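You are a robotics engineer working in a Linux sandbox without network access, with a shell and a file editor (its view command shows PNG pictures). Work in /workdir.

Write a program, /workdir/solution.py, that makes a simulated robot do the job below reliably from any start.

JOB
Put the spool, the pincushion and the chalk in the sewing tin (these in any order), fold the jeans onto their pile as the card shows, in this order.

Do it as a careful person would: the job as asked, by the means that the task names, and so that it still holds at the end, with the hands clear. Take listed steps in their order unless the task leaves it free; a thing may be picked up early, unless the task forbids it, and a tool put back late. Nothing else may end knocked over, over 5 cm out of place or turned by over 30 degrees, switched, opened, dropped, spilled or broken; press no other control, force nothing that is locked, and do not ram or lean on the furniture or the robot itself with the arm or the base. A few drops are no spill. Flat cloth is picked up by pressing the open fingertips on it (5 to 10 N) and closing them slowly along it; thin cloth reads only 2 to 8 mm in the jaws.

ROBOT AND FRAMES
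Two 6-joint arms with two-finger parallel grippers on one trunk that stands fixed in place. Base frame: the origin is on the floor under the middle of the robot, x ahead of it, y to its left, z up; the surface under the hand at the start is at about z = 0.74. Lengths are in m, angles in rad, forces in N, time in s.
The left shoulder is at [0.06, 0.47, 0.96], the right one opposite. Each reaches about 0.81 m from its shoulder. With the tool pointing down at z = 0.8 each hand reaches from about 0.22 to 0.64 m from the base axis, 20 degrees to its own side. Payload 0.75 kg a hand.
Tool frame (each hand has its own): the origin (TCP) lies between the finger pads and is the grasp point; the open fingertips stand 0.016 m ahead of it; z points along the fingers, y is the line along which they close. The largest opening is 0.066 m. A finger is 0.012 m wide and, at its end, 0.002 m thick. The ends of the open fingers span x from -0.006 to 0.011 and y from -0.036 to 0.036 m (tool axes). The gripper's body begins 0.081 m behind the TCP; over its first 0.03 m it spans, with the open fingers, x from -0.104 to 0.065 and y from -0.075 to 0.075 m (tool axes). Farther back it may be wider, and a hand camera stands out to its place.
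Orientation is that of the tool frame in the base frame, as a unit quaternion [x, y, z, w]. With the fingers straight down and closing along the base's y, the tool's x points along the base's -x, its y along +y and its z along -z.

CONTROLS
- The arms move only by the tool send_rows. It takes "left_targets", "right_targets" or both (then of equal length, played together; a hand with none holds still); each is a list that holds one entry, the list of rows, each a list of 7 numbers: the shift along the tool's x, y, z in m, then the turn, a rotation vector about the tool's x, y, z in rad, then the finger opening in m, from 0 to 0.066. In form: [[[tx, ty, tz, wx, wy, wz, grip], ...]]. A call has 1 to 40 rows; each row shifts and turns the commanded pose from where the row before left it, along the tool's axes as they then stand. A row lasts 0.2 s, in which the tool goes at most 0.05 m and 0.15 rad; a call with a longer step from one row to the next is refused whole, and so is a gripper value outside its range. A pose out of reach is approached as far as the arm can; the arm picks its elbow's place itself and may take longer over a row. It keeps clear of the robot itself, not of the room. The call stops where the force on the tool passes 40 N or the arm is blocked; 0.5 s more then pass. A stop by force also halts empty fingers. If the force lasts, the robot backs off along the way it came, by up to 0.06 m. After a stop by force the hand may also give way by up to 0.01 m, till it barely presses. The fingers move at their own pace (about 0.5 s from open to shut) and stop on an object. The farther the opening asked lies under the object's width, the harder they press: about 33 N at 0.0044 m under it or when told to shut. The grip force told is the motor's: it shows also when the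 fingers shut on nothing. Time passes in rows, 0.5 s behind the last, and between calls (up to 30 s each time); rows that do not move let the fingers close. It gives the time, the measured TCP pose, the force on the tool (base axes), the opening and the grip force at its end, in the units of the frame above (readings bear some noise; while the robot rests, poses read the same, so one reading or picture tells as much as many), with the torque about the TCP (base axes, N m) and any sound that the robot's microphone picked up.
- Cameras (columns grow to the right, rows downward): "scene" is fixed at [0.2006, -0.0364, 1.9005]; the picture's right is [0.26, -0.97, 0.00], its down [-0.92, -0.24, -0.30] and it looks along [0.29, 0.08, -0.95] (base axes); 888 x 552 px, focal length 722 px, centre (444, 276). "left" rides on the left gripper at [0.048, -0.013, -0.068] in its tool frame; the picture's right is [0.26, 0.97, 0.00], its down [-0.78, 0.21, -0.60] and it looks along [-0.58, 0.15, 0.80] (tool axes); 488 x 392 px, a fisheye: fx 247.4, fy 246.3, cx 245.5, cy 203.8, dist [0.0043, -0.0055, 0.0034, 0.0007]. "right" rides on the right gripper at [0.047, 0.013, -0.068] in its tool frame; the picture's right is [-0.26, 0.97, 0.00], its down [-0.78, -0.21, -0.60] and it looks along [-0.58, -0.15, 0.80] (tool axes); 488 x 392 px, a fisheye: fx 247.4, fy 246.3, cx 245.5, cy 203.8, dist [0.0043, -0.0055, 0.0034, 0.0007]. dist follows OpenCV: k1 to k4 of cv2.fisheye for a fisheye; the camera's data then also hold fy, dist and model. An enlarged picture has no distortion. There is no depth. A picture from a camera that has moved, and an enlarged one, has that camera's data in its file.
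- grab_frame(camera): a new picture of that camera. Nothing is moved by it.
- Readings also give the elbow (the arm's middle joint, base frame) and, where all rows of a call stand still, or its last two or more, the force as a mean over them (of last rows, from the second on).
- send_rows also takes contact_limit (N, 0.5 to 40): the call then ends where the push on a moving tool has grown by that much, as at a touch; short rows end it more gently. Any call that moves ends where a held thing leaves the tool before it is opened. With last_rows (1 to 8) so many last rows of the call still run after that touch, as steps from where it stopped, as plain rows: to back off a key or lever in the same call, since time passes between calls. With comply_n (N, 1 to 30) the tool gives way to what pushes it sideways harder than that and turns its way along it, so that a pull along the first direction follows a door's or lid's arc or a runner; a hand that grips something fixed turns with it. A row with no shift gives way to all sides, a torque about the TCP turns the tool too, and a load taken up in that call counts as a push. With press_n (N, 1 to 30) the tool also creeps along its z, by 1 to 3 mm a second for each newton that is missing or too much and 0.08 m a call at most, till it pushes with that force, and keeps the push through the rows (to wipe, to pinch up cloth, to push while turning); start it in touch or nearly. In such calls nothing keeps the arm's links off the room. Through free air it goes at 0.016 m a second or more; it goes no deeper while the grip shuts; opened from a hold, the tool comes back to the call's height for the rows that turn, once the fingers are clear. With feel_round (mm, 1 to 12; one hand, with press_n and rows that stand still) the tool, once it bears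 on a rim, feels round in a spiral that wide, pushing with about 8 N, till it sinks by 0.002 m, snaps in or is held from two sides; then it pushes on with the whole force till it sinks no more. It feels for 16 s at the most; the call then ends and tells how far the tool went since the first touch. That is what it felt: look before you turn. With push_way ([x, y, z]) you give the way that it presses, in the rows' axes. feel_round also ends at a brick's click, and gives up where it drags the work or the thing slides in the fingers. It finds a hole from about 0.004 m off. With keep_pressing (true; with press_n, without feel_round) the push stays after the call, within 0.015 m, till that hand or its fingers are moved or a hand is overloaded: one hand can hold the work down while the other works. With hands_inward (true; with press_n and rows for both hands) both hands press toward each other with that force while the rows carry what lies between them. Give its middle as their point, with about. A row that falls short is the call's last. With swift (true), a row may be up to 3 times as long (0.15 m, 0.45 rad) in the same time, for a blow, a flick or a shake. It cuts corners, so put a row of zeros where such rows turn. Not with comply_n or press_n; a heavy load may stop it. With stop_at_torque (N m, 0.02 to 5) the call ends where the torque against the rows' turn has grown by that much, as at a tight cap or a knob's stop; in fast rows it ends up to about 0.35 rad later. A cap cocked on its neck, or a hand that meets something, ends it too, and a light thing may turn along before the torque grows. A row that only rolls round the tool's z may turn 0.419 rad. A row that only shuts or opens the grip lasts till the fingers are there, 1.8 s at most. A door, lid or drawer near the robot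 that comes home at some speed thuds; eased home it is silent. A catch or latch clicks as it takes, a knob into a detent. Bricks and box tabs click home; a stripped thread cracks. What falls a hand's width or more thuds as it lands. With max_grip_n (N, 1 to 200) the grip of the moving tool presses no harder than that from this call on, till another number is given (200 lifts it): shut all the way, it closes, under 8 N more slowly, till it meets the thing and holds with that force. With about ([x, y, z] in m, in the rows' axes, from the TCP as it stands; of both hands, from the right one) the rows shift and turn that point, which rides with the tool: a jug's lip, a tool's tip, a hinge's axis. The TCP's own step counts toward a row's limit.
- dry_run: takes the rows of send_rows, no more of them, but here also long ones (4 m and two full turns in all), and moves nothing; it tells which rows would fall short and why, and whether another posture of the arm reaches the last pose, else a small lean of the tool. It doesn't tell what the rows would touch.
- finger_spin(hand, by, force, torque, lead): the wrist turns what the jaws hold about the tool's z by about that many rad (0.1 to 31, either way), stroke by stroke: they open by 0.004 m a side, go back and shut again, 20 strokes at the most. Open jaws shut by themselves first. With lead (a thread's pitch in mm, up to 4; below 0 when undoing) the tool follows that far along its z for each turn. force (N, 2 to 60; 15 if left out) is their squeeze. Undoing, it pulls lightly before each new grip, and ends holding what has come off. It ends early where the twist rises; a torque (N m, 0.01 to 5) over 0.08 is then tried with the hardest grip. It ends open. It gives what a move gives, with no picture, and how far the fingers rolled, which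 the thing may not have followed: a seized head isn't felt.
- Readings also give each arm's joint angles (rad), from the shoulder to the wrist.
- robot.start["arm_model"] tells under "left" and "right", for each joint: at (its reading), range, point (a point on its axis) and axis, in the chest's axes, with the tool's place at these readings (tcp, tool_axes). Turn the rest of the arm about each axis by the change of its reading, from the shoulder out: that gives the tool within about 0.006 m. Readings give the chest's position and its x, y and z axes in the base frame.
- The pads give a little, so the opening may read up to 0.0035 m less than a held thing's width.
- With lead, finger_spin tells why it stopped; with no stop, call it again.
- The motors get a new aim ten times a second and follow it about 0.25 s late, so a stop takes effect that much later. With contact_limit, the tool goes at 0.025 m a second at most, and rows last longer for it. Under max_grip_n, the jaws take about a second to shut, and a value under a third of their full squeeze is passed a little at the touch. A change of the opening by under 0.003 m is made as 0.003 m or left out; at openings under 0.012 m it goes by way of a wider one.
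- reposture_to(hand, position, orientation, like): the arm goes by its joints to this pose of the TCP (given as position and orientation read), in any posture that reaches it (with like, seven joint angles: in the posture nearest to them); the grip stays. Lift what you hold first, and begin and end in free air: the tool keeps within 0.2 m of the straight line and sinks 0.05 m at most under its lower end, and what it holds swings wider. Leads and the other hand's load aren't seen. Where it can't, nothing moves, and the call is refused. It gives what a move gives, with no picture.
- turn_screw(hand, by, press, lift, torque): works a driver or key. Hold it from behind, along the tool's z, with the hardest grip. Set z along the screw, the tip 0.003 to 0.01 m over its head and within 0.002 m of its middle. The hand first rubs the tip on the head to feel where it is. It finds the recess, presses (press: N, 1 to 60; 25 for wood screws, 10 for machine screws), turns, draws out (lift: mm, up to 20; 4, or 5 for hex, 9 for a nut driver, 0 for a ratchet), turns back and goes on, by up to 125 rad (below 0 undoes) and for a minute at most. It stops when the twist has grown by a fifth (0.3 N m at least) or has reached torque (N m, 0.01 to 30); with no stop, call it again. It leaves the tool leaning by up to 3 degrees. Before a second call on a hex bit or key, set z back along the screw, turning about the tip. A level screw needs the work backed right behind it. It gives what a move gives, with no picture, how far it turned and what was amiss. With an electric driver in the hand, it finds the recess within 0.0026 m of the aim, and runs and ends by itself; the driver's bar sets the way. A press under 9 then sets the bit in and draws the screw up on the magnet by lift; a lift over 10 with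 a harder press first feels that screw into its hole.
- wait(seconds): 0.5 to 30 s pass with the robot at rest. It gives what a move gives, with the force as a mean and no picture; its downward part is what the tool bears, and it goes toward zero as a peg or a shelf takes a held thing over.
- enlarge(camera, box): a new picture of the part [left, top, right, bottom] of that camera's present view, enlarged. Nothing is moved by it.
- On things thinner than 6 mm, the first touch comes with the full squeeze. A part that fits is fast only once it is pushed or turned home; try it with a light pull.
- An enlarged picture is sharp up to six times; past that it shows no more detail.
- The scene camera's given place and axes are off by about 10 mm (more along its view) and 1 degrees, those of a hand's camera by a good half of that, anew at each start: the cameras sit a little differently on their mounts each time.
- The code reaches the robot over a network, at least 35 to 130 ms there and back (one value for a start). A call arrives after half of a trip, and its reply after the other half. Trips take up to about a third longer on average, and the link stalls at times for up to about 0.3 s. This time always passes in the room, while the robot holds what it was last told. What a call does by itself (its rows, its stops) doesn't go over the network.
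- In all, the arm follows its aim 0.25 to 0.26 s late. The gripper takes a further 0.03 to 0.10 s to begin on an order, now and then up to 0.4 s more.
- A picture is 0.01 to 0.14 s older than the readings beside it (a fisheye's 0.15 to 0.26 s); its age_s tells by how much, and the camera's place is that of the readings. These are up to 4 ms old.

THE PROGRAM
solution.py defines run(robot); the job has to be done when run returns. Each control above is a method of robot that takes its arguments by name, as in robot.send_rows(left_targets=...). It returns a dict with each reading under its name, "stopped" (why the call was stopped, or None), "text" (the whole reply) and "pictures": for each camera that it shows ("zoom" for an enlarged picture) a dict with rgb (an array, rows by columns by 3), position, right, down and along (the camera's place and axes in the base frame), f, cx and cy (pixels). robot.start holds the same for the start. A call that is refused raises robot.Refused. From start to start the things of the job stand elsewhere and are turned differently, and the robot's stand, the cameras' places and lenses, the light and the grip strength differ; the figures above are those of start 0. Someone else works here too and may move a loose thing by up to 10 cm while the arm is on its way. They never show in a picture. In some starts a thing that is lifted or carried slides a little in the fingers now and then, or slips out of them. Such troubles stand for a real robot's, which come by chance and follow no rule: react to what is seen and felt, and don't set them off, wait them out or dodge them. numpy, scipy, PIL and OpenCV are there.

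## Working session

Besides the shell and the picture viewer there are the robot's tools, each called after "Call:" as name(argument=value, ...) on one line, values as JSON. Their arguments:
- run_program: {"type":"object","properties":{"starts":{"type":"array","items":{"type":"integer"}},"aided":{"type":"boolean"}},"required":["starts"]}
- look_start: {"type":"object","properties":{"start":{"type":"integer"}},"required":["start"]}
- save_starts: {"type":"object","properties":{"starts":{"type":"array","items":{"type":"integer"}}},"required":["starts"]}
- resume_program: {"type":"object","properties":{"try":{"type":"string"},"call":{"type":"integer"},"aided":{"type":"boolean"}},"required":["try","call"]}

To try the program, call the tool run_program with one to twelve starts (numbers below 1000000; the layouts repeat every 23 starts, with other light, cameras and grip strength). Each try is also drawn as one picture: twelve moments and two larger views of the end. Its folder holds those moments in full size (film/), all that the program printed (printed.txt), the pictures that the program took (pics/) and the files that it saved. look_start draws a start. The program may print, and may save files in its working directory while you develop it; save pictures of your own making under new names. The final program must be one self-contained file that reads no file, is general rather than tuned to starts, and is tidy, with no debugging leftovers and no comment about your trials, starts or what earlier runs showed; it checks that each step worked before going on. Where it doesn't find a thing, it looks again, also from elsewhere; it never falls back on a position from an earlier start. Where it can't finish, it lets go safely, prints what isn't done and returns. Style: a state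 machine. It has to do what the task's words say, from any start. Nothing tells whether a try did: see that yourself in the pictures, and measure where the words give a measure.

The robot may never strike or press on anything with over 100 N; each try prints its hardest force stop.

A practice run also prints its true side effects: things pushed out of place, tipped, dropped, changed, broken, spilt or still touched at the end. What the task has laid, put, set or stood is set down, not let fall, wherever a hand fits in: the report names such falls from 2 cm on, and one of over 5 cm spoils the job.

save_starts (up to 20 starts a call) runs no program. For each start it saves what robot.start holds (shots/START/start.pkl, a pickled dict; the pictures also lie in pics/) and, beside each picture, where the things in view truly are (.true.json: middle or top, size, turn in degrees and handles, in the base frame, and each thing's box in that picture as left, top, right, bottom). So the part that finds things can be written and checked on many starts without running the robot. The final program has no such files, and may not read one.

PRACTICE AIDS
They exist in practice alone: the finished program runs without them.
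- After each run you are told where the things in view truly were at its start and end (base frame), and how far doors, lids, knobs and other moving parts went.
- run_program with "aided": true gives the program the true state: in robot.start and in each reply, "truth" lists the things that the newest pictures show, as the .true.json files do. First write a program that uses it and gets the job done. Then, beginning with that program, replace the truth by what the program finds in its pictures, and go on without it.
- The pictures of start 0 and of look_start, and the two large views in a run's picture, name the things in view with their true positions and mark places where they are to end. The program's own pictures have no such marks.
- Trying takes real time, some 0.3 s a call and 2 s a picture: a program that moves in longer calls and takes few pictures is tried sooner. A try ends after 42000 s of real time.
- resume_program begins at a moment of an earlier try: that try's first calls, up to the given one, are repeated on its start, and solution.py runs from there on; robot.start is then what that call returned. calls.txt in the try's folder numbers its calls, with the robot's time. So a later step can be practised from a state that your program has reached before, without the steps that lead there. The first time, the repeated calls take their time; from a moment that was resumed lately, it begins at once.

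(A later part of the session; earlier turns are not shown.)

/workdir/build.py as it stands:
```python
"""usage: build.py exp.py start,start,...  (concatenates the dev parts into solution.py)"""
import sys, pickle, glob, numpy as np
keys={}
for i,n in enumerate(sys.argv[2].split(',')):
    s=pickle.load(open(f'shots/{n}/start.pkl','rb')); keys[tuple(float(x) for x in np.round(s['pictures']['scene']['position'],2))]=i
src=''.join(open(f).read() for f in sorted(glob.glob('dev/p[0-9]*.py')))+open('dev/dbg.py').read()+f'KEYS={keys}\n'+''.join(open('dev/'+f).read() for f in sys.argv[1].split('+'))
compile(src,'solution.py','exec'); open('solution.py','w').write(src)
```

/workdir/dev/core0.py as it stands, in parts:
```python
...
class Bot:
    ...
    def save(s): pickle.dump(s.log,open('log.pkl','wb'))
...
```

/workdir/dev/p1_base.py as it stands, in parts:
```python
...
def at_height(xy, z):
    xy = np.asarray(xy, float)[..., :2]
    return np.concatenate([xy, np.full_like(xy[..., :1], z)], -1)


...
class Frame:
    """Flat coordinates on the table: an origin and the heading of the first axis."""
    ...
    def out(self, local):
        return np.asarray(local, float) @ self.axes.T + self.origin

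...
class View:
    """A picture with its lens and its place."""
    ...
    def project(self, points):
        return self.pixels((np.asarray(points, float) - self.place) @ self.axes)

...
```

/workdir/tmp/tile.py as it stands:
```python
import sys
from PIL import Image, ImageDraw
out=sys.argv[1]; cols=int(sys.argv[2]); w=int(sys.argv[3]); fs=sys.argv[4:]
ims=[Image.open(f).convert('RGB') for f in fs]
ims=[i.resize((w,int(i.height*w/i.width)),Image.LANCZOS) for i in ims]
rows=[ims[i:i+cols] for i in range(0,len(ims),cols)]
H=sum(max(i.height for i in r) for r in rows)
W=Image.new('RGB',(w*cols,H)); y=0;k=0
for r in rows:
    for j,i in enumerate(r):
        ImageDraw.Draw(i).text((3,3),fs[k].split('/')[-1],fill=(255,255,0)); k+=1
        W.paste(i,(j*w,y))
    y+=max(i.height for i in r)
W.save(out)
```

Call:
run_program(starts=[13,18,12,17,5,19,21,22,36,35,28,20], aided=true)

```text
start 13: the program ran to its end; ended at 48 s after 48 calls; force stops 0; side effects: none; picture: runs/006_start13/film.png
truly, at the start (base frame, m): spool middle [0.712, 0.314, 0.76], turned 145.0 degrees; sewing tin top [0.43, 0.42, 0.744], turned -90.0 degrees; pincushion middle [0.582, -0.417, 0.757], turned -112.0 degrees; chalk middle [0.626, 0.365, 0.75], turned -20.0 degrees; blue jeans middle [0.428, -0.002, 0.744], its own corners (two of the hem, then the upper outer ends) [[0.249, -0.327, 0.749], [0.624, -0.316, 0.749], [0.546, 0.326, 0.748], [0.295, 0.318, 0.751]], the middle of its top edge [0.419, 0.323, 0.742], 100% lying open; folded jeans middle [0.395, -0.502, 0.779], turned -79.0 degrees; folded jeans middle [0.384, -0.498, 0.753], turned -82.0 degrees; sewing tin middle [0.43, 0.42, 0.757], turned -90.0 degrees
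truly, at the end (base frame, m): spool middle [0.712, 0.314, 0.76], turned 145.0 degrees; sewing tin top [0.43, 0.42, 0.744], turned -90.0 degrees; pincushion middle [0.582, -0.417, 0.757], turned -112.0 degrees; chalk middle [0.626, 0.365, 0.75], turned -20.0 degrees; blue jeans middle [0.328, 0.0, 0.75], its own corners (two of the hem, then the upper outer ends) [[0.241, -0.315, 0.749], [0.312, -0.321, 0.76], [0.347, 0.313, 0.781], [0.323, 0.327, 0.747]], the middle of its top edge [0.397, 0.323, 0.766], 48% lying open; folded jeans middle [0.395, -0.502, 0.779], turned -79.0 degrees; sewing tin middle [0.43, 0.42, 0.757], turned -90.0 degrees; folded jeans middle [0.384, -0.498, 0.753], turned -82.0 degrees

start 18: the program ran to its end; ended at 46 s after 48 calls; force stops 0; side effects: none; picture: runs/006_start18/film.png
truly, at the start (base frame, m): spool middle [0.613, 0.401, 0.76], turned 99.0 degrees; sewing tin top [0.43, 0.37, 0.744], turned -90.0 degrees; pincushion middle [0.723, -0.34, 0.757], turned -164.0 degrees; chalk middle [0.603, 0.325, 0.75], turned 178.0 degrees; blue jeans middle [0.434, -0.06, 0.744], its own corners (two of the hem, then the upper outer ends) [[0.249, -0.381, 0.749], [0.624, -0.378, 0.749], [0.559, 0.265, 0.748], [0.307, 0.263, 0.751]], the middle of its top edge [0.431, 0.265, 0.742], 100% lying open; sewing tin middle [0.43, 0.37, 0.757], turned -90.0 degrees; folded jeans middle [0.401, -0.532, 0.779], turned -106.0 degrees; folded jeans middle [0.398, -0.528, 0.753], turned -108.0 degrees
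truly, at the end (base frame, m): spool middle [0.613, 0.401, 0.76], turned 99.0 degrees; sewing tin top [0.43, 0.37, 0.744], turned -90.0 degrees; pincushion middle [0.723, -0.34, 0.757], turned -164.0 degrees; chalk middle [0.603, 0.325, 0.75], turned 178.0 degrees; blue jeans middle [0.334, -0.059, 0.749], its own corners (two of the hem, then the upper outer ends) [[0.244, -0.373, 0.749], [0.317, -0.38, 0.768], [0.34, 0.255, 0.78], [0.318, 0.267, 0.749]], the middle of its top edge [0.419, 0.264, 0.765], 50% lying open; folded jeans middle [0.401, -0.532, 0.779], turned -106.0 degrees; sewing tin middle [0.43, 0.37, 0.757], turned -90.0 degrees; folded jeans middle [0.398, -0.528, 0.753], turned -108.0 degrees

start 12: the program ran to its end; ended at 45 s after 48 calls; force stops 0; side effects: none; picture: runs/006_start12/film.png
truly, at the start (base frame, m): spool middle [0.588, 0.584, 0.76], turned 158.0 degrees; sewing tin top [0.43, 0.47, 0.744], turned -90.0 degrees; pincushion middle [0.689, -0.399, 0.757], turned 163.0 degrees; chalk middle [0.684, 0.404, 0.75], turned 78.0 degrees; blue jeans middle [0.435, 0.044, 0.744], its own corners (two of the hem, then the upper outer ends) [[0.248, -0.276, 0.749], [0.624, -0.275, 0.749], [0.561, 0.369, 0.748], [0.31, 0.367, 0.751]], the middle of its top edge [0.434, 0.369, 0.742], 100% lying open; sewing tin middle [0.43, 0.47, 0.757], turned -90.0 degrees
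truly, at the end (base frame, m): spool middle [0.588, 0.584, 0.76], turned 158.0 degrees; sewing tin top [0.43, 0.47, 0.744], turned -90.0 degrees; pincushion middle [0.689, -0.399, 0.757], turned 163.0 degrees; chalk middle [0.684, 0.404, 0.75], turned 78.0 degrees; blue jeans middle [0.335, 0.046, 0.749], its own corners (two of the hem, then the upper outer ends) [[0.244, -0.27, 0.749], [0.321, -0.273, 0.762], [0.359, 0.363, 0.779], [0.318, 0.371, 0.749]], the middle of its top edge [0.419, 0.37, 0.765], 50% lying open; folded jeans middle [0.42, -0.415, 0.779], turned -99.0 degrees; sewing tin middle [0.43, 0.47, 0.757], turned -90.0 degrees; folded jeans middle [0.417, -0.412, 0.753], turned -102.0 degrees

start 17: the program ran to its end; ended at 43 s after 48 calls; force stops 0; side effects: none; picture: runs/006_start17/film.png
truly, at the start (base frame, m): spool middle [0.57, 0.444, 0.76], turned 84.0 degrees; sewing tin top [0.38, 0.42, 0.744], turned -90.0 degrees; pincushion middle [0.658, -0.428, 0.757], turned -5.0 degrees; chalk middle [0.571, 0.372, 0.75], turned -139.0 degrees; blue jeans middle [0.444, 0.011, 0.744], its own corners (two of the hem, then the upper outer ends) [[0.264, -0.313, 0.749], [0.639, -0.304, 0.749], [0.564, 0.338, 0.748], [0.313, 0.332, 0.751]], the middle of its top edge [0.437, 0.336, 0.742], 100% lying open; folded jeans middle [0.405, -0.49, 0.779], turned -86.0 degrees; folded jeans middle [0.396, -0.48, 0.753], turned -89.0 degrees; sewing tin middle [0.38, 0.42, 0.757], turned -90.0 degrees
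truly, at the end (base frame, m): spool middle [0.57, 0.444, 0.76], turned 84.0 degrees; sewing tin top [0.38, 0.42, 0.744], turned -90.0 degrees; pincushion middle [0.658, -0.428, 0.757], turned -5.0 degrees; chalk middle [0.571, 0.372, 0.75], turned -139.0 degrees; blue jeans middle [0.349, 0.01, 0.75], its own corners (two of the hem, then the upper outer ends) [[0.259, -0.307, 0.749], [0.333, -0.312, 0.758], [0.38, 0.329, 0.767], [0.325, 0.335, 0.75]], the middle of its top edge [0.434, 0.334, 0.762], 50% lying open; sewing tin middle [0.38, 0.42, 0.757], turned -90.0 degrees; folded jeans middle [0.405, -0.49, 0.779], turned -86.0 degrees; folded jeans middle [0.396, -0.48, 0.753], turned -89.0 degrees

start 5: the program ran to its end; ended at 44 s after 48 calls; force stops 0; side effects: none; picture: runs/006_start5/film.png
truly, at the start (base frame, m): spool middle [0.558, 0.435, 0.76], turned -76.0 degrees; sewing tin top [0.43, 0.47, 0.744], turned -90.0 degrees; pincushion middle [0.716, -0.302, 0.757], turned 96.0 degrees; chalk middle [0.651, 0.449, 0.75], turned 43.0 degrees; blue jeans middle [0.443, 0.038, 0.744], its own corners (two of the hem, then the upper outer ends) [[0.253, -0.28, 0.749], [0.628, -0.283, 0.749], [0.573, 0.361, 0.748], [0.321, 0.363, 0.751]], the middle of its top edge [0.445, 0.363, 0.742], 100% lying open; sewing tin middle [0.43, 0.47, 0.757], turned -90.0 degrees
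truly, at the end (base frame, m): spool middle [0.558, 0.435, 0.76], turned -76.0 degrees; sewing tin top [0.43, 0.47, 0.744], turned -90.0 degrees; pincushion middle [0.716, -0.302, 0.757], turned 96.0 degrees; chalk middle [0.651, 0.449, 0.75], turned 43.0 degrees; blue jeans middle [0.336, 0.043, 0.749], its own corners (two of the hem, then the upper outer ends) [[0.249, -0.275, 0.749], [0.307, -0.277, 0.762], [0.319, 0.361, 0.774], [0.332, 0.366, 0.748]], the middle of its top edge [0.431, 0.363, 0.764], 50% lying open; folded jeans middle [0.398, -0.424, 0.779], turned -80.0 degrees; sewing tin middle [0.43, 0.47, 0.757], turned -90.0 degrees; folded jeans middle [0.388, -0.42, 0.753], turned -82.0 degrees

start 19: the program ran to its end; ended at 56 s after 48 calls; force stops 0; side effects: none; picture: runs/006_start19/film.png
truly, at the start (base frame, m): spool middle [0.59, 0.405, 0.76], turned -88.0 degrees; sewing tin top [0.43, 0.47, 0.744], turned -90.0 degrees; pincushion middle [0.625, -0.382, 0.757], turned -45.0 degrees; chalk middle [0.549, 0.575, 0.75], turned 96.0 degrees; blue jeans middle [0.442, 0.051, 0.744], its own corners (two of the hem, then the upper outer ends) [[0.268, -0.276, 0.749], [0.643, -0.26, 0.749], [0.556, 0.38, 0.748], [0.305, 0.369, 0.751]], the middle of its top edge [0.429, 0.376, 0.742], 100% lying open; sewing tin middle [0.43, 0.47, 0.757], turned -90.0 degrees
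truly, at the end (base frame, m): spool middle [0.59, 0.405, 0.76], turned -88.0 degrees; sewing tin top [0.43, 0.47, 0.744], turned -90.0 degrees; pincushion middle [0.625, -0.382, 0.757], turned -45.0 degrees; chalk middle [0.549, 0.575, 0.75], turned 96.0 degrees; blue jeans middle [0.321, 0.049, 0.75], its own corners (two of the hem, then the upper outer ends) [[0.265, -0.275, 0.747], [0.316, -0.262, 0.768], [0.293, 0.359, 0.785], [0.309, 0.37, 0.747]], the middle of its top edge [0.389, 0.372, 0.767], 51% lying open; sewing tin middle [0.43, 0.47, 0.757], turned -90.0 degrees; folded jeans middle [0.407, -0.451, 0.779], turned -96.0 degrees; folded jeans middle [0.404, -0.446, 0.753], turned -99.0 degrees

start 21: the program ran to its end; ended at 50 s after 48 calls; force stops 0; side effects: none; picture: runs/006_start21/film.png
truly, at the start (base frame, m): spool middle [0.577, 0.436, 0.76], turned 135.0 degrees; sewing tin top [0.43, 0.47, 0.744], turned -90.0 degrees; pincushion middle [0.653, -0.475, 0.757], turned -27.0 degrees; chalk middle [0.728, 0.518, 0.75], turned 100.0 degrees; blue jeans middle [0.446, 0.044, 0.744], its own corners (two of the hem, then the upper outer ends) [[0.243, -0.266, 0.749], [0.618, -0.284, 0.749], [0.589, 0.362, 0.748], [0.338, 0.374, 0.751]], the middle of its top edge [0.462, 0.369, 0.742], 100% lying open; sewing tin middle [0.43, 0.47, 0.757], turned -90.0 degrees
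truly, at the end (base frame, m): spool middle [0.577, 0.436, 0.76], turned 135.0 degrees; sewing tin top [0.43, 0.47, 0.744], turned -90.0 degrees; pincushion middle [0.653, -0.475, 0.757], turned -27.0 degrees; chalk middle [0.728, 0.518, 0.75], turned 100.0 degrees; blue jeans middle [0.345, 0.055, 0.749], its own corners (two of the hem, then the upper outer ends) [[0.236, -0.253, 0.749], [0.304, -0.265, 0.762], [0.366, 0.37, 0.778], [0.366, 0.38, 0.748]], the middle of its top edge [0.444, 0.37, 0.766], 49% lying open; folded jeans middle [0.381, -0.401, 0.779], turned -95.0 degrees; sewing tin middle [0.43, 0.47, 0.757], turned -90.0 degrees; folded jeans middle [0.378, -0.395, 0.753], turned -98.0 degrees

start 22: the program ran to its end; ended at 47 s after 48 calls; force stops 0; side effects: none; picture: runs/006_start22/film.png
truly, at the start (base frame, m): spool middle [0.641, 0.384, 0.76], turned -30.0 degrees; sewing tin top [0.43, 0.37, 0.744], turned -90.0 degrees; pincushion middle [0.738, -0.46, 0.757], turned -136.0 degrees; chalk middle [0.646, 0.477, 0.75], turned -114.0 degrees; blue jeans middle [0.443, -0.046, 0.744], its own corners (two of the hem, then the upper outer ends) [[0.243, -0.358, 0.749], [0.618, -0.373, 0.749], [0.583, 0.273, 0.748], [0.332, 0.283, 0.751]], the middle of its top edge [0.456, 0.279, 0.742], 100% lying open; sewing tin middle [0.43, 0.37, 0.757], turned -90.0 degrees; folding card middle [0.795, 0.032, 0.873], turned -89.0 degrees
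truly, at the end (base frame, m): spool middle [0.641, 0.384, 0.76], turned -30.0 degrees; sewing tin top [0.43, 0.37, 0.744], turned -90.0 degrees; pincushion middle [0.738, -0.46, 0.757], turned -136.0 degrees; chalk middle [0.646, 0.477, 0.75], turned -114.0 degrees; blue jeans middle [0.341, -0.038, 0.749], its own corners (two of the hem, then the upper outer ends) [[0.238, -0.351, 0.749], [0.303, -0.356, 0.762], [0.374, 0.277, 0.78], [0.34, 0.286, 0.749]], the middle of its top edge [0.444, 0.28, 0.762], 50% lying open; sewing tin middle [0.43, 0.37, 0.757], turned -90.0 degrees; folded jeans middle [0.437, -0.531, 0.779], turned -63.0 degrees; folded jeans middle [0.427, -0.53, 0.753], turned -66.0 degrees

start 36: the program ran to its end; ended at 47 s after 48 calls; force stops 0; side effects: none; picture: runs/006_start36/film.png
truly, at the start (base frame, m): spool middle [0.712, 0.314, 0.76], turned 146.0 degrees; sewing tin top [0.43, 0.42, 0.744], turned -90.0 degrees; pincushion middle [0.582, -0.417, 0.757], turned -112.0 degrees; chalk middle [0.626, 0.365, 0.75], turned -20.0 degrees; blue jeans middle [0.428, -0.002, 0.744], its own corners (two of the hem, then the upper outer ends) [[0.249, -0.326, 0.749], [0.625, -0.316, 0.749], [0.546, 0.326, 0.748], [0.295, 0.318, 0.751]], the middle of its top edge [0.419, 0.323, 0.742], 100% lying open; sewing tin middle [0.43, 0.42, 0.757], turned -90.0 degrees
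truly, at the end (base frame, m): spool middle [0.712, 0.314, 0.76], turned 146.0 degrees; sewing tin top [0.43, 0.42, 0.744], turned -90.0 degrees; pincushion middle [0.582, -0.417, 0.757], turned -112.0 degrees; chalk middle [0.626, 0.365, 0.75], turned -20.0 degrees; blue jeans middle [0.323, -0.002, 0.75], its own corners (two of the hem, then the upper outer ends) [[0.245, -0.321, 0.749], [0.311, -0.324, 0.759], [0.338, 0.316, 0.78], [0.307, 0.323, 0.748]], the middle of its top edge [0.396, 0.322, 0.765], 49% lying open; folded jeans middle [0.395, -0.502, 0.779], turned -79.0 degrees; sewing tin middle [0.43, 0.42, 0.757], turned -90.0 degrees; folded jeans middle [0.385, -0.498, 0.753], turned -82.0 degrees

start 35: the program ran to its end; ended at 53 s after 48 calls; force stops 0; side effects: none; picture: runs/006_start35/film.png
truly, at the start (base frame, m): spool middle [0.588, 0.584, 0.76], turned 158.0 degrees; sewing tin top [0.43, 0.47, 0.744], turned -90.0 degrees; pincushion middle [0.689, -0.399, 0.757], turned 163.0 degrees; chalk middle [0.684, 0.404, 0.75], turned 78.0 degrees; blue jeans middle [0.435, 0.044, 0.744], its own corners (two of the hem, then the upper outer ends) [[0.248, -0.276, 0.749], [0.624, -0.275, 0.749], [0.561, 0.369, 0.748], [0.31, 0.367, 0.751]], the middle of its top edge [0.434, 0.369, 0.742], 100% lying open; folded jeans middle [0.42, -0.415, 0.779], turned -99.0 degrees; sewing tin middle [0.43, 0.47, 0.757], turned -90.0 degrees; folded jeans middle [0.417, -0.412, 0.753], turned -102.0 degrees
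truly, at the end (base frame, m): spool middle [0.588, 0.584, 0.76], turned 158.0 degrees; sewing tin top [0.43, 0.47, 0.744], turned -90.0 degrees; pincushion middle [0.689, -0.399, 0.757], turned 163.0 degrees; chalk middle [0.684, 0.404, 0.75], turned 78.0 degrees; blue jeans middle [0.342, 0.048, 0.75], its own corners (two of the hem, then the upper outer ends) [[0.241, -0.265, 0.749], [0.312, -0.273, 0.758], [0.377, 0.365, 0.771], [0.335, 0.374, 0.749]], the middle of its top edge [0.432, 0.368, 0.765], 50% lying open; folded jeans middle [0.42, -0.415, 0.779], turned -99.0 degrees; sewing tin middle [0.43, 0.47, 0.757], turned -90.0 degrees; folded jeans middle [0.417, -0.412, 0.753], turned -102.0 degrees

start 28: the program ran to its end; ended at 43 s after 48 calls; force stops 0; side effects: none; picture: runs/006_start28/film.png
truly, at the start (base frame, m): spool middle [0.558, 0.435, 0.76], turned -76.0 degrees; sewing tin top [0.43, 0.47, 0.744], turned -90.0 degrees; pincushion middle [0.716, -0.302, 0.757], turned 96.0 degrees; chalk middle [0.651, 0.449, 0.75], turned 43.0 degrees; blue jeans middle [0.443, 0.038, 0.744], its own corners (two of the hem, then the upper outer ends) [[0.253, -0.28, 0.749], [0.628, -0.283, 0.749], [0.573, 0.361, 0.748], [0.321, 0.363, 0.751]], the middle of its top edge [0.445, 0.363, 0.742], 100% lying open; sewing tin middle [0.43, 0.47, 0.757], turned -90.0 degrees; folded jeans middle [0.398, -0.424, 0.779], turned -80.0 degrees; folded jeans middle [0.388, -0.42, 0.753], turned -82.0 degrees
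truly, at the end (base frame, m): spool middle [0.558, 0.435, 0.76], turned -76.0 degrees; sewing tin top [0.43, 0.47, 0.744], turned -90.0 degrees; pincushion middle [0.716, -0.302, 0.757], turned 96.0 degrees; chalk middle [0.651, 0.449, 0.75], turned 43.0 degrees; blue jeans middle [0.332, 0.042, 0.75], its own corners (two of the hem, then the upper outer ends) [[0.249, -0.275, 0.747], [0.3, -0.277, 0.762], [0.359, 0.354, 0.786], [0.329, 0.366, 0.748]], the middle of its top edge [0.416, 0.363, 0.767], 49% lying open; folded jeans middle [0.398, -0.424, 0.779], turned -80.0 degrees; sewing tin middle [0.43, 0.47, 0.757], turned -90.0 degrees; folded jeans middle [0.388, -0.42, 0.753], turned -82.0 degrees

start 20: the program ran to its end; ended at 45 s after 48 calls; force stops 0; side effects: none; picture: runs/006_start20/film.png
truly, at the start (base frame, m): spool middle [0.65, 0.4, 0.76], turned -61.0 degrees; sewing tin top [0.43, 0.37, 0.744], turned -90.0 degrees; pincushion middle [0.662, -0.43, 0.757], turned 62.0 degrees; chalk middle [0.573, 0.491, 0.75], turned -93.0 degrees; blue jeans middle [0.452, -0.028, 0.744], its own corners (two of the hem, then the upper outer ends) [[0.269, -0.35, 0.749], [0.644, -0.345, 0.749], [0.575, 0.298, 0.748], [0.324, 0.294, 0.751]], the middle of its top edge [0.447, 0.297, 0.742], 100% lying open; sewing tin middle [0.43, 0.37, 0.757], turned -90.0 degrees
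truly, at the end (base frame, m): spool middle [0.65, 0.4, 0.76], turned -61.0 degrees; sewing tin top [0.43, 0.37, 0.744], turned -90.0 degrees; pincushion middle [0.662, -0.43, 0.757], turned 62.0 degrees; chalk middle [0.573, 0.491, 0.75], turned -93.0 degrees; blue jeans middle [0.386, -0.065, 0.747], its own corners (two of the hem, then the upper outer ends) [[0.267, -0.35, 0.747], [0.206, -0.268, 0.774], [0.61, 0.169, 0.745], [0.38, 0.273, 0.751]], the middle of its top edge [0.495, 0.224, 0.742], 80% lying open; folded jeans middle [0.423, -0.502, 0.779], turned -78.0 degrees; sewing tin middle [0.43, 0.37, 0.757], turned -90.0 degrees; folded jeans middle [0.413, -0.499, 0.753], turned -81.0 degrees
```

```bash
cd /workdir
cat runs/006_start18/log.txt | cut -c1-200; for s in 13 12 17 5 19 21 22 36 35 28 20; do echo == $s; grep -E '^\(|!|pinch  .*t=|^end' runs/006_start$s/log.txt | cut -c1-190 | sed 's/z=.*w=/w=/'; done
cat > tmp/see.py <<'E'
"""see.py cols width run:tag[,tag..] ...   tag@z -> orthophoto in the jeans frame"""
import sys,pickle,glob
exec(open('/workdir/dev/p1_base.py').read())
from PIL import Image, ImageDraw
def load(run):
    P,extra=pickle.load(open(glob.glob(f'/workdir/runs/{run}*/pics.pkl' if '_' not in run else f'/workdir/runs/{run}/pics.pkl')[0],'rb')); out={}
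    for tag,d in P:
        pic=dict(rgb=d['rgb'],position=d['place'],right=d['axes'][:,0],down=d['axes'][:,1],along=d['axes'][:,2],f=d['focal'][0],fy=d['focal'][1],cx=d['centre'][0]+.5,cy=d['centre'][1]+.5)
        if d['fisheye'] is not None: pic.update(model='fisheye',dist=d['fisheye'])
        v=View(pic); v.clear=np.unpackbits(d['clear'])[:v.light.size].reshape(v.light.shape).astype(bool); v.joints=d['joints']
        k=tag;i=1
        while k in out: i+=1;k=f'{tag}#{i}'
        out[k]=v
    return out,extra
def ortho(v,J,z,box=(-0.23,0.05,-0.04,0.69),res=0.001):
    U,V=np.meshgrid(np.arange(box[1],box[0],-res),np.arange(box[3],box[2],-res),indexing='ij')
    u=v.project(at_height(J.out(np.stack([U,V],-1)),z)).astype(np.float32)
    return cv2.remap(v.rgb,u[...,0],u[...,1],cv2.INTER_CUBIC)
def tile(ims,cols,w,out='/workdir/tmp/t.png'):
    ims=[(n,Image.fromarray(i)) for n,i in ims]; ims=[(n,i.resize((w,int(i.height*w/i.width)),Image.LANCZOS)) for n,i in ims]
    rows=[ims[i:i+cols] for i in range(0,len(ims),cols)]; W=Image.new('RGB',(w*cols,sum(max(i.height for _,i in r) for r in rows))); y=0
    for r in rows:
        for j,(n,i) in enumerate(r): ImageDraw.Draw(i).text((3,3),n,fill=(255,0,0)); W.paste(i,(j*w,y))
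        y+=max(i.height for _,i in r)
    W.save(out)
if __name__=='__main__':
    ims=[]
    for a in sys.argv[3:]:
        runs,tags=a.split(':'); num,starts=runs.split('/')
        for s in starts.split(','):
            vs,extra=load(f'{num}_start{s}')
            for t in tags.split(','):
                k=t.split('@')[0]
                if k not in vs: ims.append((f'{s} {t} none',np.zeros((10,40,3),np.uint8))); continue
                ims.append((f'{s} {t}',ortho(vs[k],Frame(*extra['J']),float(t.split('@')[1])) if '@' in t else vs[k].rgb))
    tile(ims,int(sys.argv[1]),int(sys.argv[2]))
E
python3 tmp/see.py 6 310 006/18,12,5,19:pinchl,downl,endl,pinchr,downr,endr
```

```text
('u', 0.066, 0.053, 1, 35)
calibrated 0.811923076923077 [ 0.4419 -0.3759] 1.0405250246451792
start     JEANS [[-193, -2, 9], [182, -5, 9], [129, 639, 8], [-123, 641, 11], [1, 641, 2], [-2, 316, 4]] top 0.759 open 1.0
hover     t=29.5/46 l [0.1087 0.6191 0.7964] z=[ 0.01 -0.   -1.  ] F=[-7.1, 4.6, 1.2] w=0.066 g=0.0
hover     t=29.5/46 r [0.1723 0.0194 0.7946] z=[ 0.02  0.   -1.  ] F=[-12.5, -3.2, 0.5] w=0.066 g=0.1
near      t=31.0/48 l [0.1138 0.6166 0.7568] z=[ 0.02 -0.01 -1.  ] F=[0.6, -0.3, 2.7] w=0.066 g=0.0
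near      t=31.0/48 r [0.1729 0.0207 0.7577] z=[ 0.01  0.   -1.  ] F=[2.9, 1.1, 2.6] w=0.066 g=0.1
  aim {'left': array([0.108, 0.618]), 'right': array([0.168, 0.02 ])}
press     t=32.6/61 l [0.1134 0.6169 0.7424] z=[ 0.02 -0.01 -1.  ] F=[-5.0, 2.9, 6.5] w=0.066 g=0.0
press     t=32.6/61 r [0.1729 0.0208 0.7424] z=[ 0.01  0.   -1.  ] F=[1.9, 0.1, 2.7] w=0.066 g=0.0
pinch     t=35.4/120 l [0.094  0.6152 0.7418] z=[ 0.04 -0.01 -1.  ] F=[10.9, -5.9, 8.3] w=0.0066 g=12.1
pinch     t=35.4/120 r [0.1494 0.0213 0.7393] z=[ 0.03  0.   -1.  ] F=[10.8, 2.1, 8.4] w=0.0081 g=4.6
pinch     JEANS [[-198, 7, 9], [149, -1, 9], [104, 632, 7], [-105, 646, 11], [16, 642, 2], [1, 319, 4]] top 0.767 open 0.97
top       t=38.0/181 l [-0.0095  0.615   0.831 ] z=[ 0.29  0.01 -0.96] F=[5.9, -7.2, -3.4] w=0.0065 g=12.1
top       t=38.0/181 r [-0.0041  0.0255  0.883 ] z=[ 0.28  0.01 -0.96] F=[8.2, 3.6, -2.1] w=0.0043 g=30.1
top       JEANS [[-198, 7, 9], [-9, 5, 154], [-1, 634, 97], [-114, 645, 11], [6, 644, 11], [-56, 320, 44]] top 0.909 open 0.68
down      t=40.5/243 l [-0.0731  0.6107  0.7801] z=[ 0.61 -0.01 -0.79] F=[0.9, -1.7, 1.6] w=0.0062 g=11.2
down      t=40.5/243 r [-0.1327  0.0206  0.7802] z=[ 0.61  0.02 -0.79] F=[3.1, 1.5, 2.6] w=0.0042 g=29.8
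down2     t=41.8/281 l [-0.0751  0.6141  0.7598] z=[ 0.61 -0.01 -0.79] F=[1.2, -0.7, 3.3] w=0.0062 g=10.8
down2     t=41.8/281 r [-0.1325  0.0188  0.7595] z=[ 0.62  0.01 -0.79] F=[5.2, -0.1, 7.9] w=0.0042 g=29.8
down      JEANS [[-198, 7, 9], [-141, 0, 29], [-70, 633, 28], [-111, 645, 10], [-12, 640, 25], [-101, 319, 10]] top 0.782 open 0.5
open      t=43.3/324 l [-0.0845  0.6184  0.7614] z=[ 0.61  0.   -0.79] F=[3.0, -4.2, -5.6] w=0.0222 g=0.0
open      t=43.3/324 r [-0.1326  0.0176  0.7599] z=[ 0.62  0.01 -0.78] F=[11.8, 0.9, -5.1] w=0.0222 g=0.0
end       JEANS [[-198, 7, 9], [-125, -2, 28], [-90, 633, 40], [-112, 645, 9], [-11, 640, 25], [-102, 319, 9]] top 0.784 open 0.5
== 13
('u', 0.066, 0.053, 0, 0)
pinch     t=38.3/250 l [0.1113 0.6135 0.7405] w=0.0083 g=6.9
pinch     t=38.3/250 r [0.1735 0.0239 0.7404] w=0.0074 g=6.0
end       JEANS [[-196, 13, 9], [-125, 6, 20], [-80, 640, 41], [-104, 654, 7], [-30, 649, 26], [-104, 327, 10]] top 0.79 open 0.48
== 12
('u', 0.045, 0.051, 1, 35)
pinch     t=34.7/153 l [0.095  0.6139 0.7425] w=0.0083 g=10.6
pinch     t=34.7/153 r [0.1503 0.0209 0.7383] w=0.0062 g=5.5
end       JEANS [[-196, 3, 9], [-119, -1, 22], [-73, 635, 39], [-114, 643, 9], [-13, 641, 25], [-101, 318, 9]] top 0.78 open 0.5
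== 17
('u', 0.06, 0.066, 1, 35)
pinch     t=33.3/131 l [0.0797 0.6146 0.7425] w=0.0089 g=15.6
pinch     t=33.3/131 r [0.1366 0.0218 0.7388] w=0.007 g=3.6
end       JEANS [[-191, 2, 9], [-117, -5, 18], [-57, 635, 27], [-111, 643, 10], [-3, 639, 22], [-94, 317, 10]] top 0.778 open 0.5
== 5
('u', 0.05, 0.038, 1, 35)
pinch     t=34.5/119 l [0.1071 0.6148 0.7414] w=0.0076 g=16.2
pinch     t=34.5/119 r [0.1609 0.0213 0.739 ] w=0.0039 g=32.8
end       JEANS [[-195, 3, 9], [-137, 1, 22], [-123, 639, 34], [-110, 643, 8], [-11, 640, 24], [-107, 320, 9]] top 0.778 open 0.5
== 19
('v', 0.05, 0.014, 0, 35)
pinch     t=45.0/401 l [0.1291 0.6086 0.7417] w=0.0063 g=9.2
pinch     t=45.0/401 r [0.182  0.0354 0.7412] w=0.0023 g=33.0
end       JEANS [[-192, 1, 7], [-140, 12, 28], [-138, 634, 45], [-122, 644, 7], [-42, 643, 27], [-123, 323, 10]] top 0.785 open 0.51
== 21
('u', 0.066, 0.053, 0, 35)
pinch     t=40.2/290 l [0.1122 0.6168 0.7415] w=0.0074 g=9.6
pinch     t=40.2/290 r [0.1732 0.0239 0.7395] w=0.0086 g=5.7
end       JEANS [[-200, 14, 9], [-132, 6, 22], [-105, 643, 38], [-106, 653, 8], [-27, 648, 26], [-109, 328, 9]] top 0.782 open 0.49
== 22
('u', 0.066, 0.053, 1, 0)
pinch     t=36.1/125 l [0.0907 0.615  0.7424] w=0.0064 g=13.1
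pinch     t=36.1/125 r [0.1493 0.0245 0.738 ] w=0.0062 g=7.0
end       JEANS [[-193, 8, 9], [-128, 6, 22], [-85, 641, 40], [-119, 649, 9], [-15, 647, 22], [-104, 325, 9]] top 0.782 open 0.5
== 36
('u', 0.045, 0.051, 1, 0)
pinch     t=36.2/149 l [0.0954 0.6154 0.7419] w=0.0073 g=21.2
pinch     t=36.2/149 r [0.1539 0.0224 0.74  ] w=0.0065 g=11.0
end       JEANS [[-191, 7, 9], [-125, 3, 19], [-88, 642, 40], [-118, 650, 8], [-29, 647, 25], [-108, 324, 10]] top 0.782 open 0.49
== 35
('u', 0.06, 0.066, 0, 35)
pinch     t=42.1/327 l [0.099  0.6154 0.7421] w=0.0077 g=10.1
pinch     t=42.1/327 r [0.157  0.0244 0.7397] w=0.0065 g=4.4
end       JEANS [[-196, 7, 9], [-126, -2, 18], [-53, 635, 31], [-94, 645, 9], [3, 637, 25], [-92, 319, 10]] top 0.78 open 0.5
== 28
('u', 0.05, 0.038, 1, 0)
pinch     t=33.2/122 l [0.1055 0.6154 0.7412] w=0.0062 g=9.4
pinch     t=33.2/122 r [0.1579 0.0207 0.738 ] w=0.0038 g=33.4
end       JEANS [[-197, 2, 7], [-146, 0, 22], [-85, 631, 46], [-115, 643, 8], [-28, 640, 27], [-113, 319, 10]] top 0.788 open 0.49
== 20
('v', 0.05, 0.014, 0, 0)
pinch     t=33.7/148 l [0.1263 0.6086 0.7419] w=0.0 g=26.1
pinch     t=33.7/148 r [0.1781 0.0311 0.74  ] w=0.0074 g=21.4
end       JEANS [[-193, -7, 7], [-252, 77, 34], [165, 502, 5], [-62, 612, 11], [52, 560, 2], [-66, 274, 7]] top 0.783 open 0.8
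```

View /workdir/tmp/t.png

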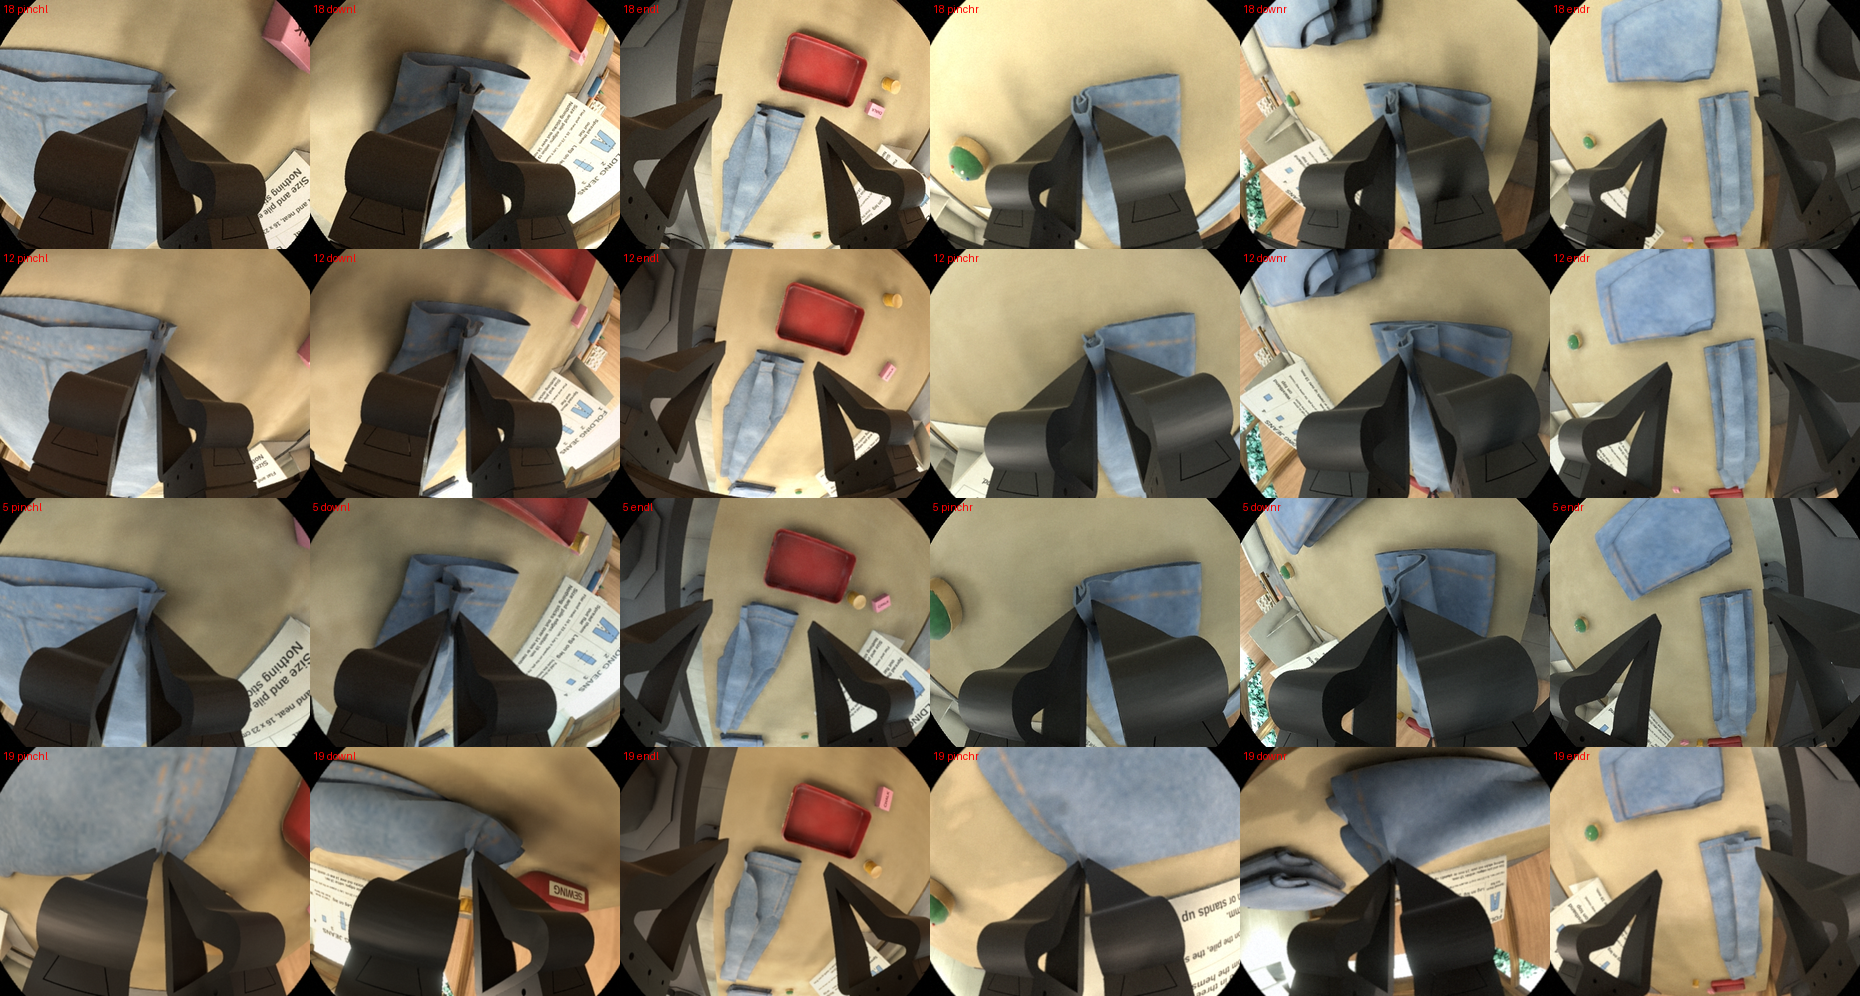

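```bash
cd /workdir && ls -la . dev tmp runs | head -120
```

```text
.:
total 72
drwxr-xr-x  8 agent agent  4096 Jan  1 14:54 .
drwxr-xr-x 22 root  root   4096 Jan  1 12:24 ..
-rw-r--r--  1 agent agent   567 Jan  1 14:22 build.py
drwxr-xr-x  2 agent agent  4096 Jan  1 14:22 dev
drwxr-xr-x  2 agent agent  4096 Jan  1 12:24 pics
drwxr-xr-x 20 agent agent  4096 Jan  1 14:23 runs
drwxr-xr-x 42 agent agent  4096 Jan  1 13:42 shots
-rw-r--r--  1 agent agent 31215 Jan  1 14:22 solution.py
drwxr-xr-x  3 agent agent  4096 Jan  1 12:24 start0
drwxr-xr-x  2 agent agent  4096 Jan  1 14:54 tmp

dev:
total 60
drwxr-xr-x 2 agent agent  4096 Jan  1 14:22 .
drwxr-xr-x 8 agent agent  4096 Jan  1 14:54 ..
-rw-r--r-- 1 agent agent  4010 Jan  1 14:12 core0.py
-rw-r--r-- 1 agent agent  3060 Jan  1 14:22 dbg.py
-rw-r--r-- 1 agent agent  1270 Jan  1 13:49 e1.py
-rw-r--r-- 1 agent agent  1160 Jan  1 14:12 e2.py
-rw-r--r-- 1 agent agent  2826 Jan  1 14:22 e3.py
-rw-r--r-- 1 agent agent 19793 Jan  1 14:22 p1_base.py
-rw-r--r-- 1 agent agent  5250 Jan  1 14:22 p2_motion.py
-rw-r--r-- 1 agent agent  3480 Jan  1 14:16 vis0.py

runs:
total 80
drwxr-xr-x 20 agent agent 4096 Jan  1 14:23 .
drwxr-xr-x  8 agent agent 4096 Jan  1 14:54 ..
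drwxr-xr-x  4 agent agent 4096 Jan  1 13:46 003_start0
drwxr-xr-x  4 agent agent 4096 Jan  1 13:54 004_start0
drwxr-xr-x  4 agent agent 4096 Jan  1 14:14 005_start0
drwxr-xr-x  4 agent agent 4096 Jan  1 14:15 005_start1
drwxr-xr-x  4 agent agent 4096 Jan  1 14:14 005_start3
drwxr-xr-x  4 agent agent 4096 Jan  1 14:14 005_start8
drwxr-xr-x  4 agent agent 4096 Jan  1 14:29 006_start12
drwxr-xr-x  4 agent agent 4096 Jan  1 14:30 006_start13
drwxr-xr-x  4 agent agent 4096 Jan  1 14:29 006_start17
drwxr-xr-x  4 agent agent 4096 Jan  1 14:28 006_start18
drwxr-xr-x  4 agent agent 4096 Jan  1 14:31 006_start19
drwxr-xr-x  4 agent agent 4096 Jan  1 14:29 006_start20
drwxr-xr-x  4 agent agent 4096 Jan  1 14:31 006_start21
drwxr-xr-x  4 agent agent 4096 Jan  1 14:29 006_start22
drwxr-xr-x  4 agent agent 4096 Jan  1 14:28 006_start28
drwxr-xr-x  4 agent agent 4096 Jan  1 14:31 006_start35
drwxr-xr-x  4 agent agent 4096 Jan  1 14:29 006_start36
drwxr-xr-x  4 agent agent 4096 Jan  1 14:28 006_start5

tmp:
total 26892
drwxr-xr-x 2 agent agent    4096 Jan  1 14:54 .
drwxr-xr-x 8 agent agent    4096 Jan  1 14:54 ..
-rw-r--r-- 1 agent agent    2907 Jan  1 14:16 fitmodel.py
-rw-r--r-- 1 agent agent    2288 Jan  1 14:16 fitpose.py
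-rw-r--r-- 1 agent agent 3843273 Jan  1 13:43 m0.png
-rw-r--r-- 1 agent agent 4060040 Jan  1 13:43 m1.png
-rw-r--r-- 1 agent agent 3804804 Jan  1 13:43 m2.png
-rw-r--r-- 1 agent agent 3969188 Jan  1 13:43 m3.png
-rw-r--r-- 1 agent agent 5122929 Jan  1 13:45 mm.png
-rw-r--r-- 1 agent agent     871 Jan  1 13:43 mont.py
-rw-r--r-- 1 agent agent     440 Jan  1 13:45 mont2.py
-rw-r--r-- 1 agent agent    1060 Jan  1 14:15 outline.py
-rw-r--r-- 1 agent agent    2492 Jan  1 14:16 outline2.py
-rw-r--r-- 1 agent agent 3972347 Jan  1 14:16 poses.pkl
-rw-r--r-- 1 agent agent    2188 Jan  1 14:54 see.py
-rw-r--r-- 1 agent agent 2692755 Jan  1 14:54 t.png
-rw-r--r-- 1 agent agent    1729 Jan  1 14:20 testcal.py
-rw-r--r-- 1 agent agent     573 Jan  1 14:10 tile.py
-rw-r--r-- 1 agent agent     896 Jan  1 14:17 tips.py
-rw-r--r-- 1 agent agent    1458 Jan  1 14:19 tips2.py
-rw-r--r-- 1 agent agent    1996 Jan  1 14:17 trail.py
```

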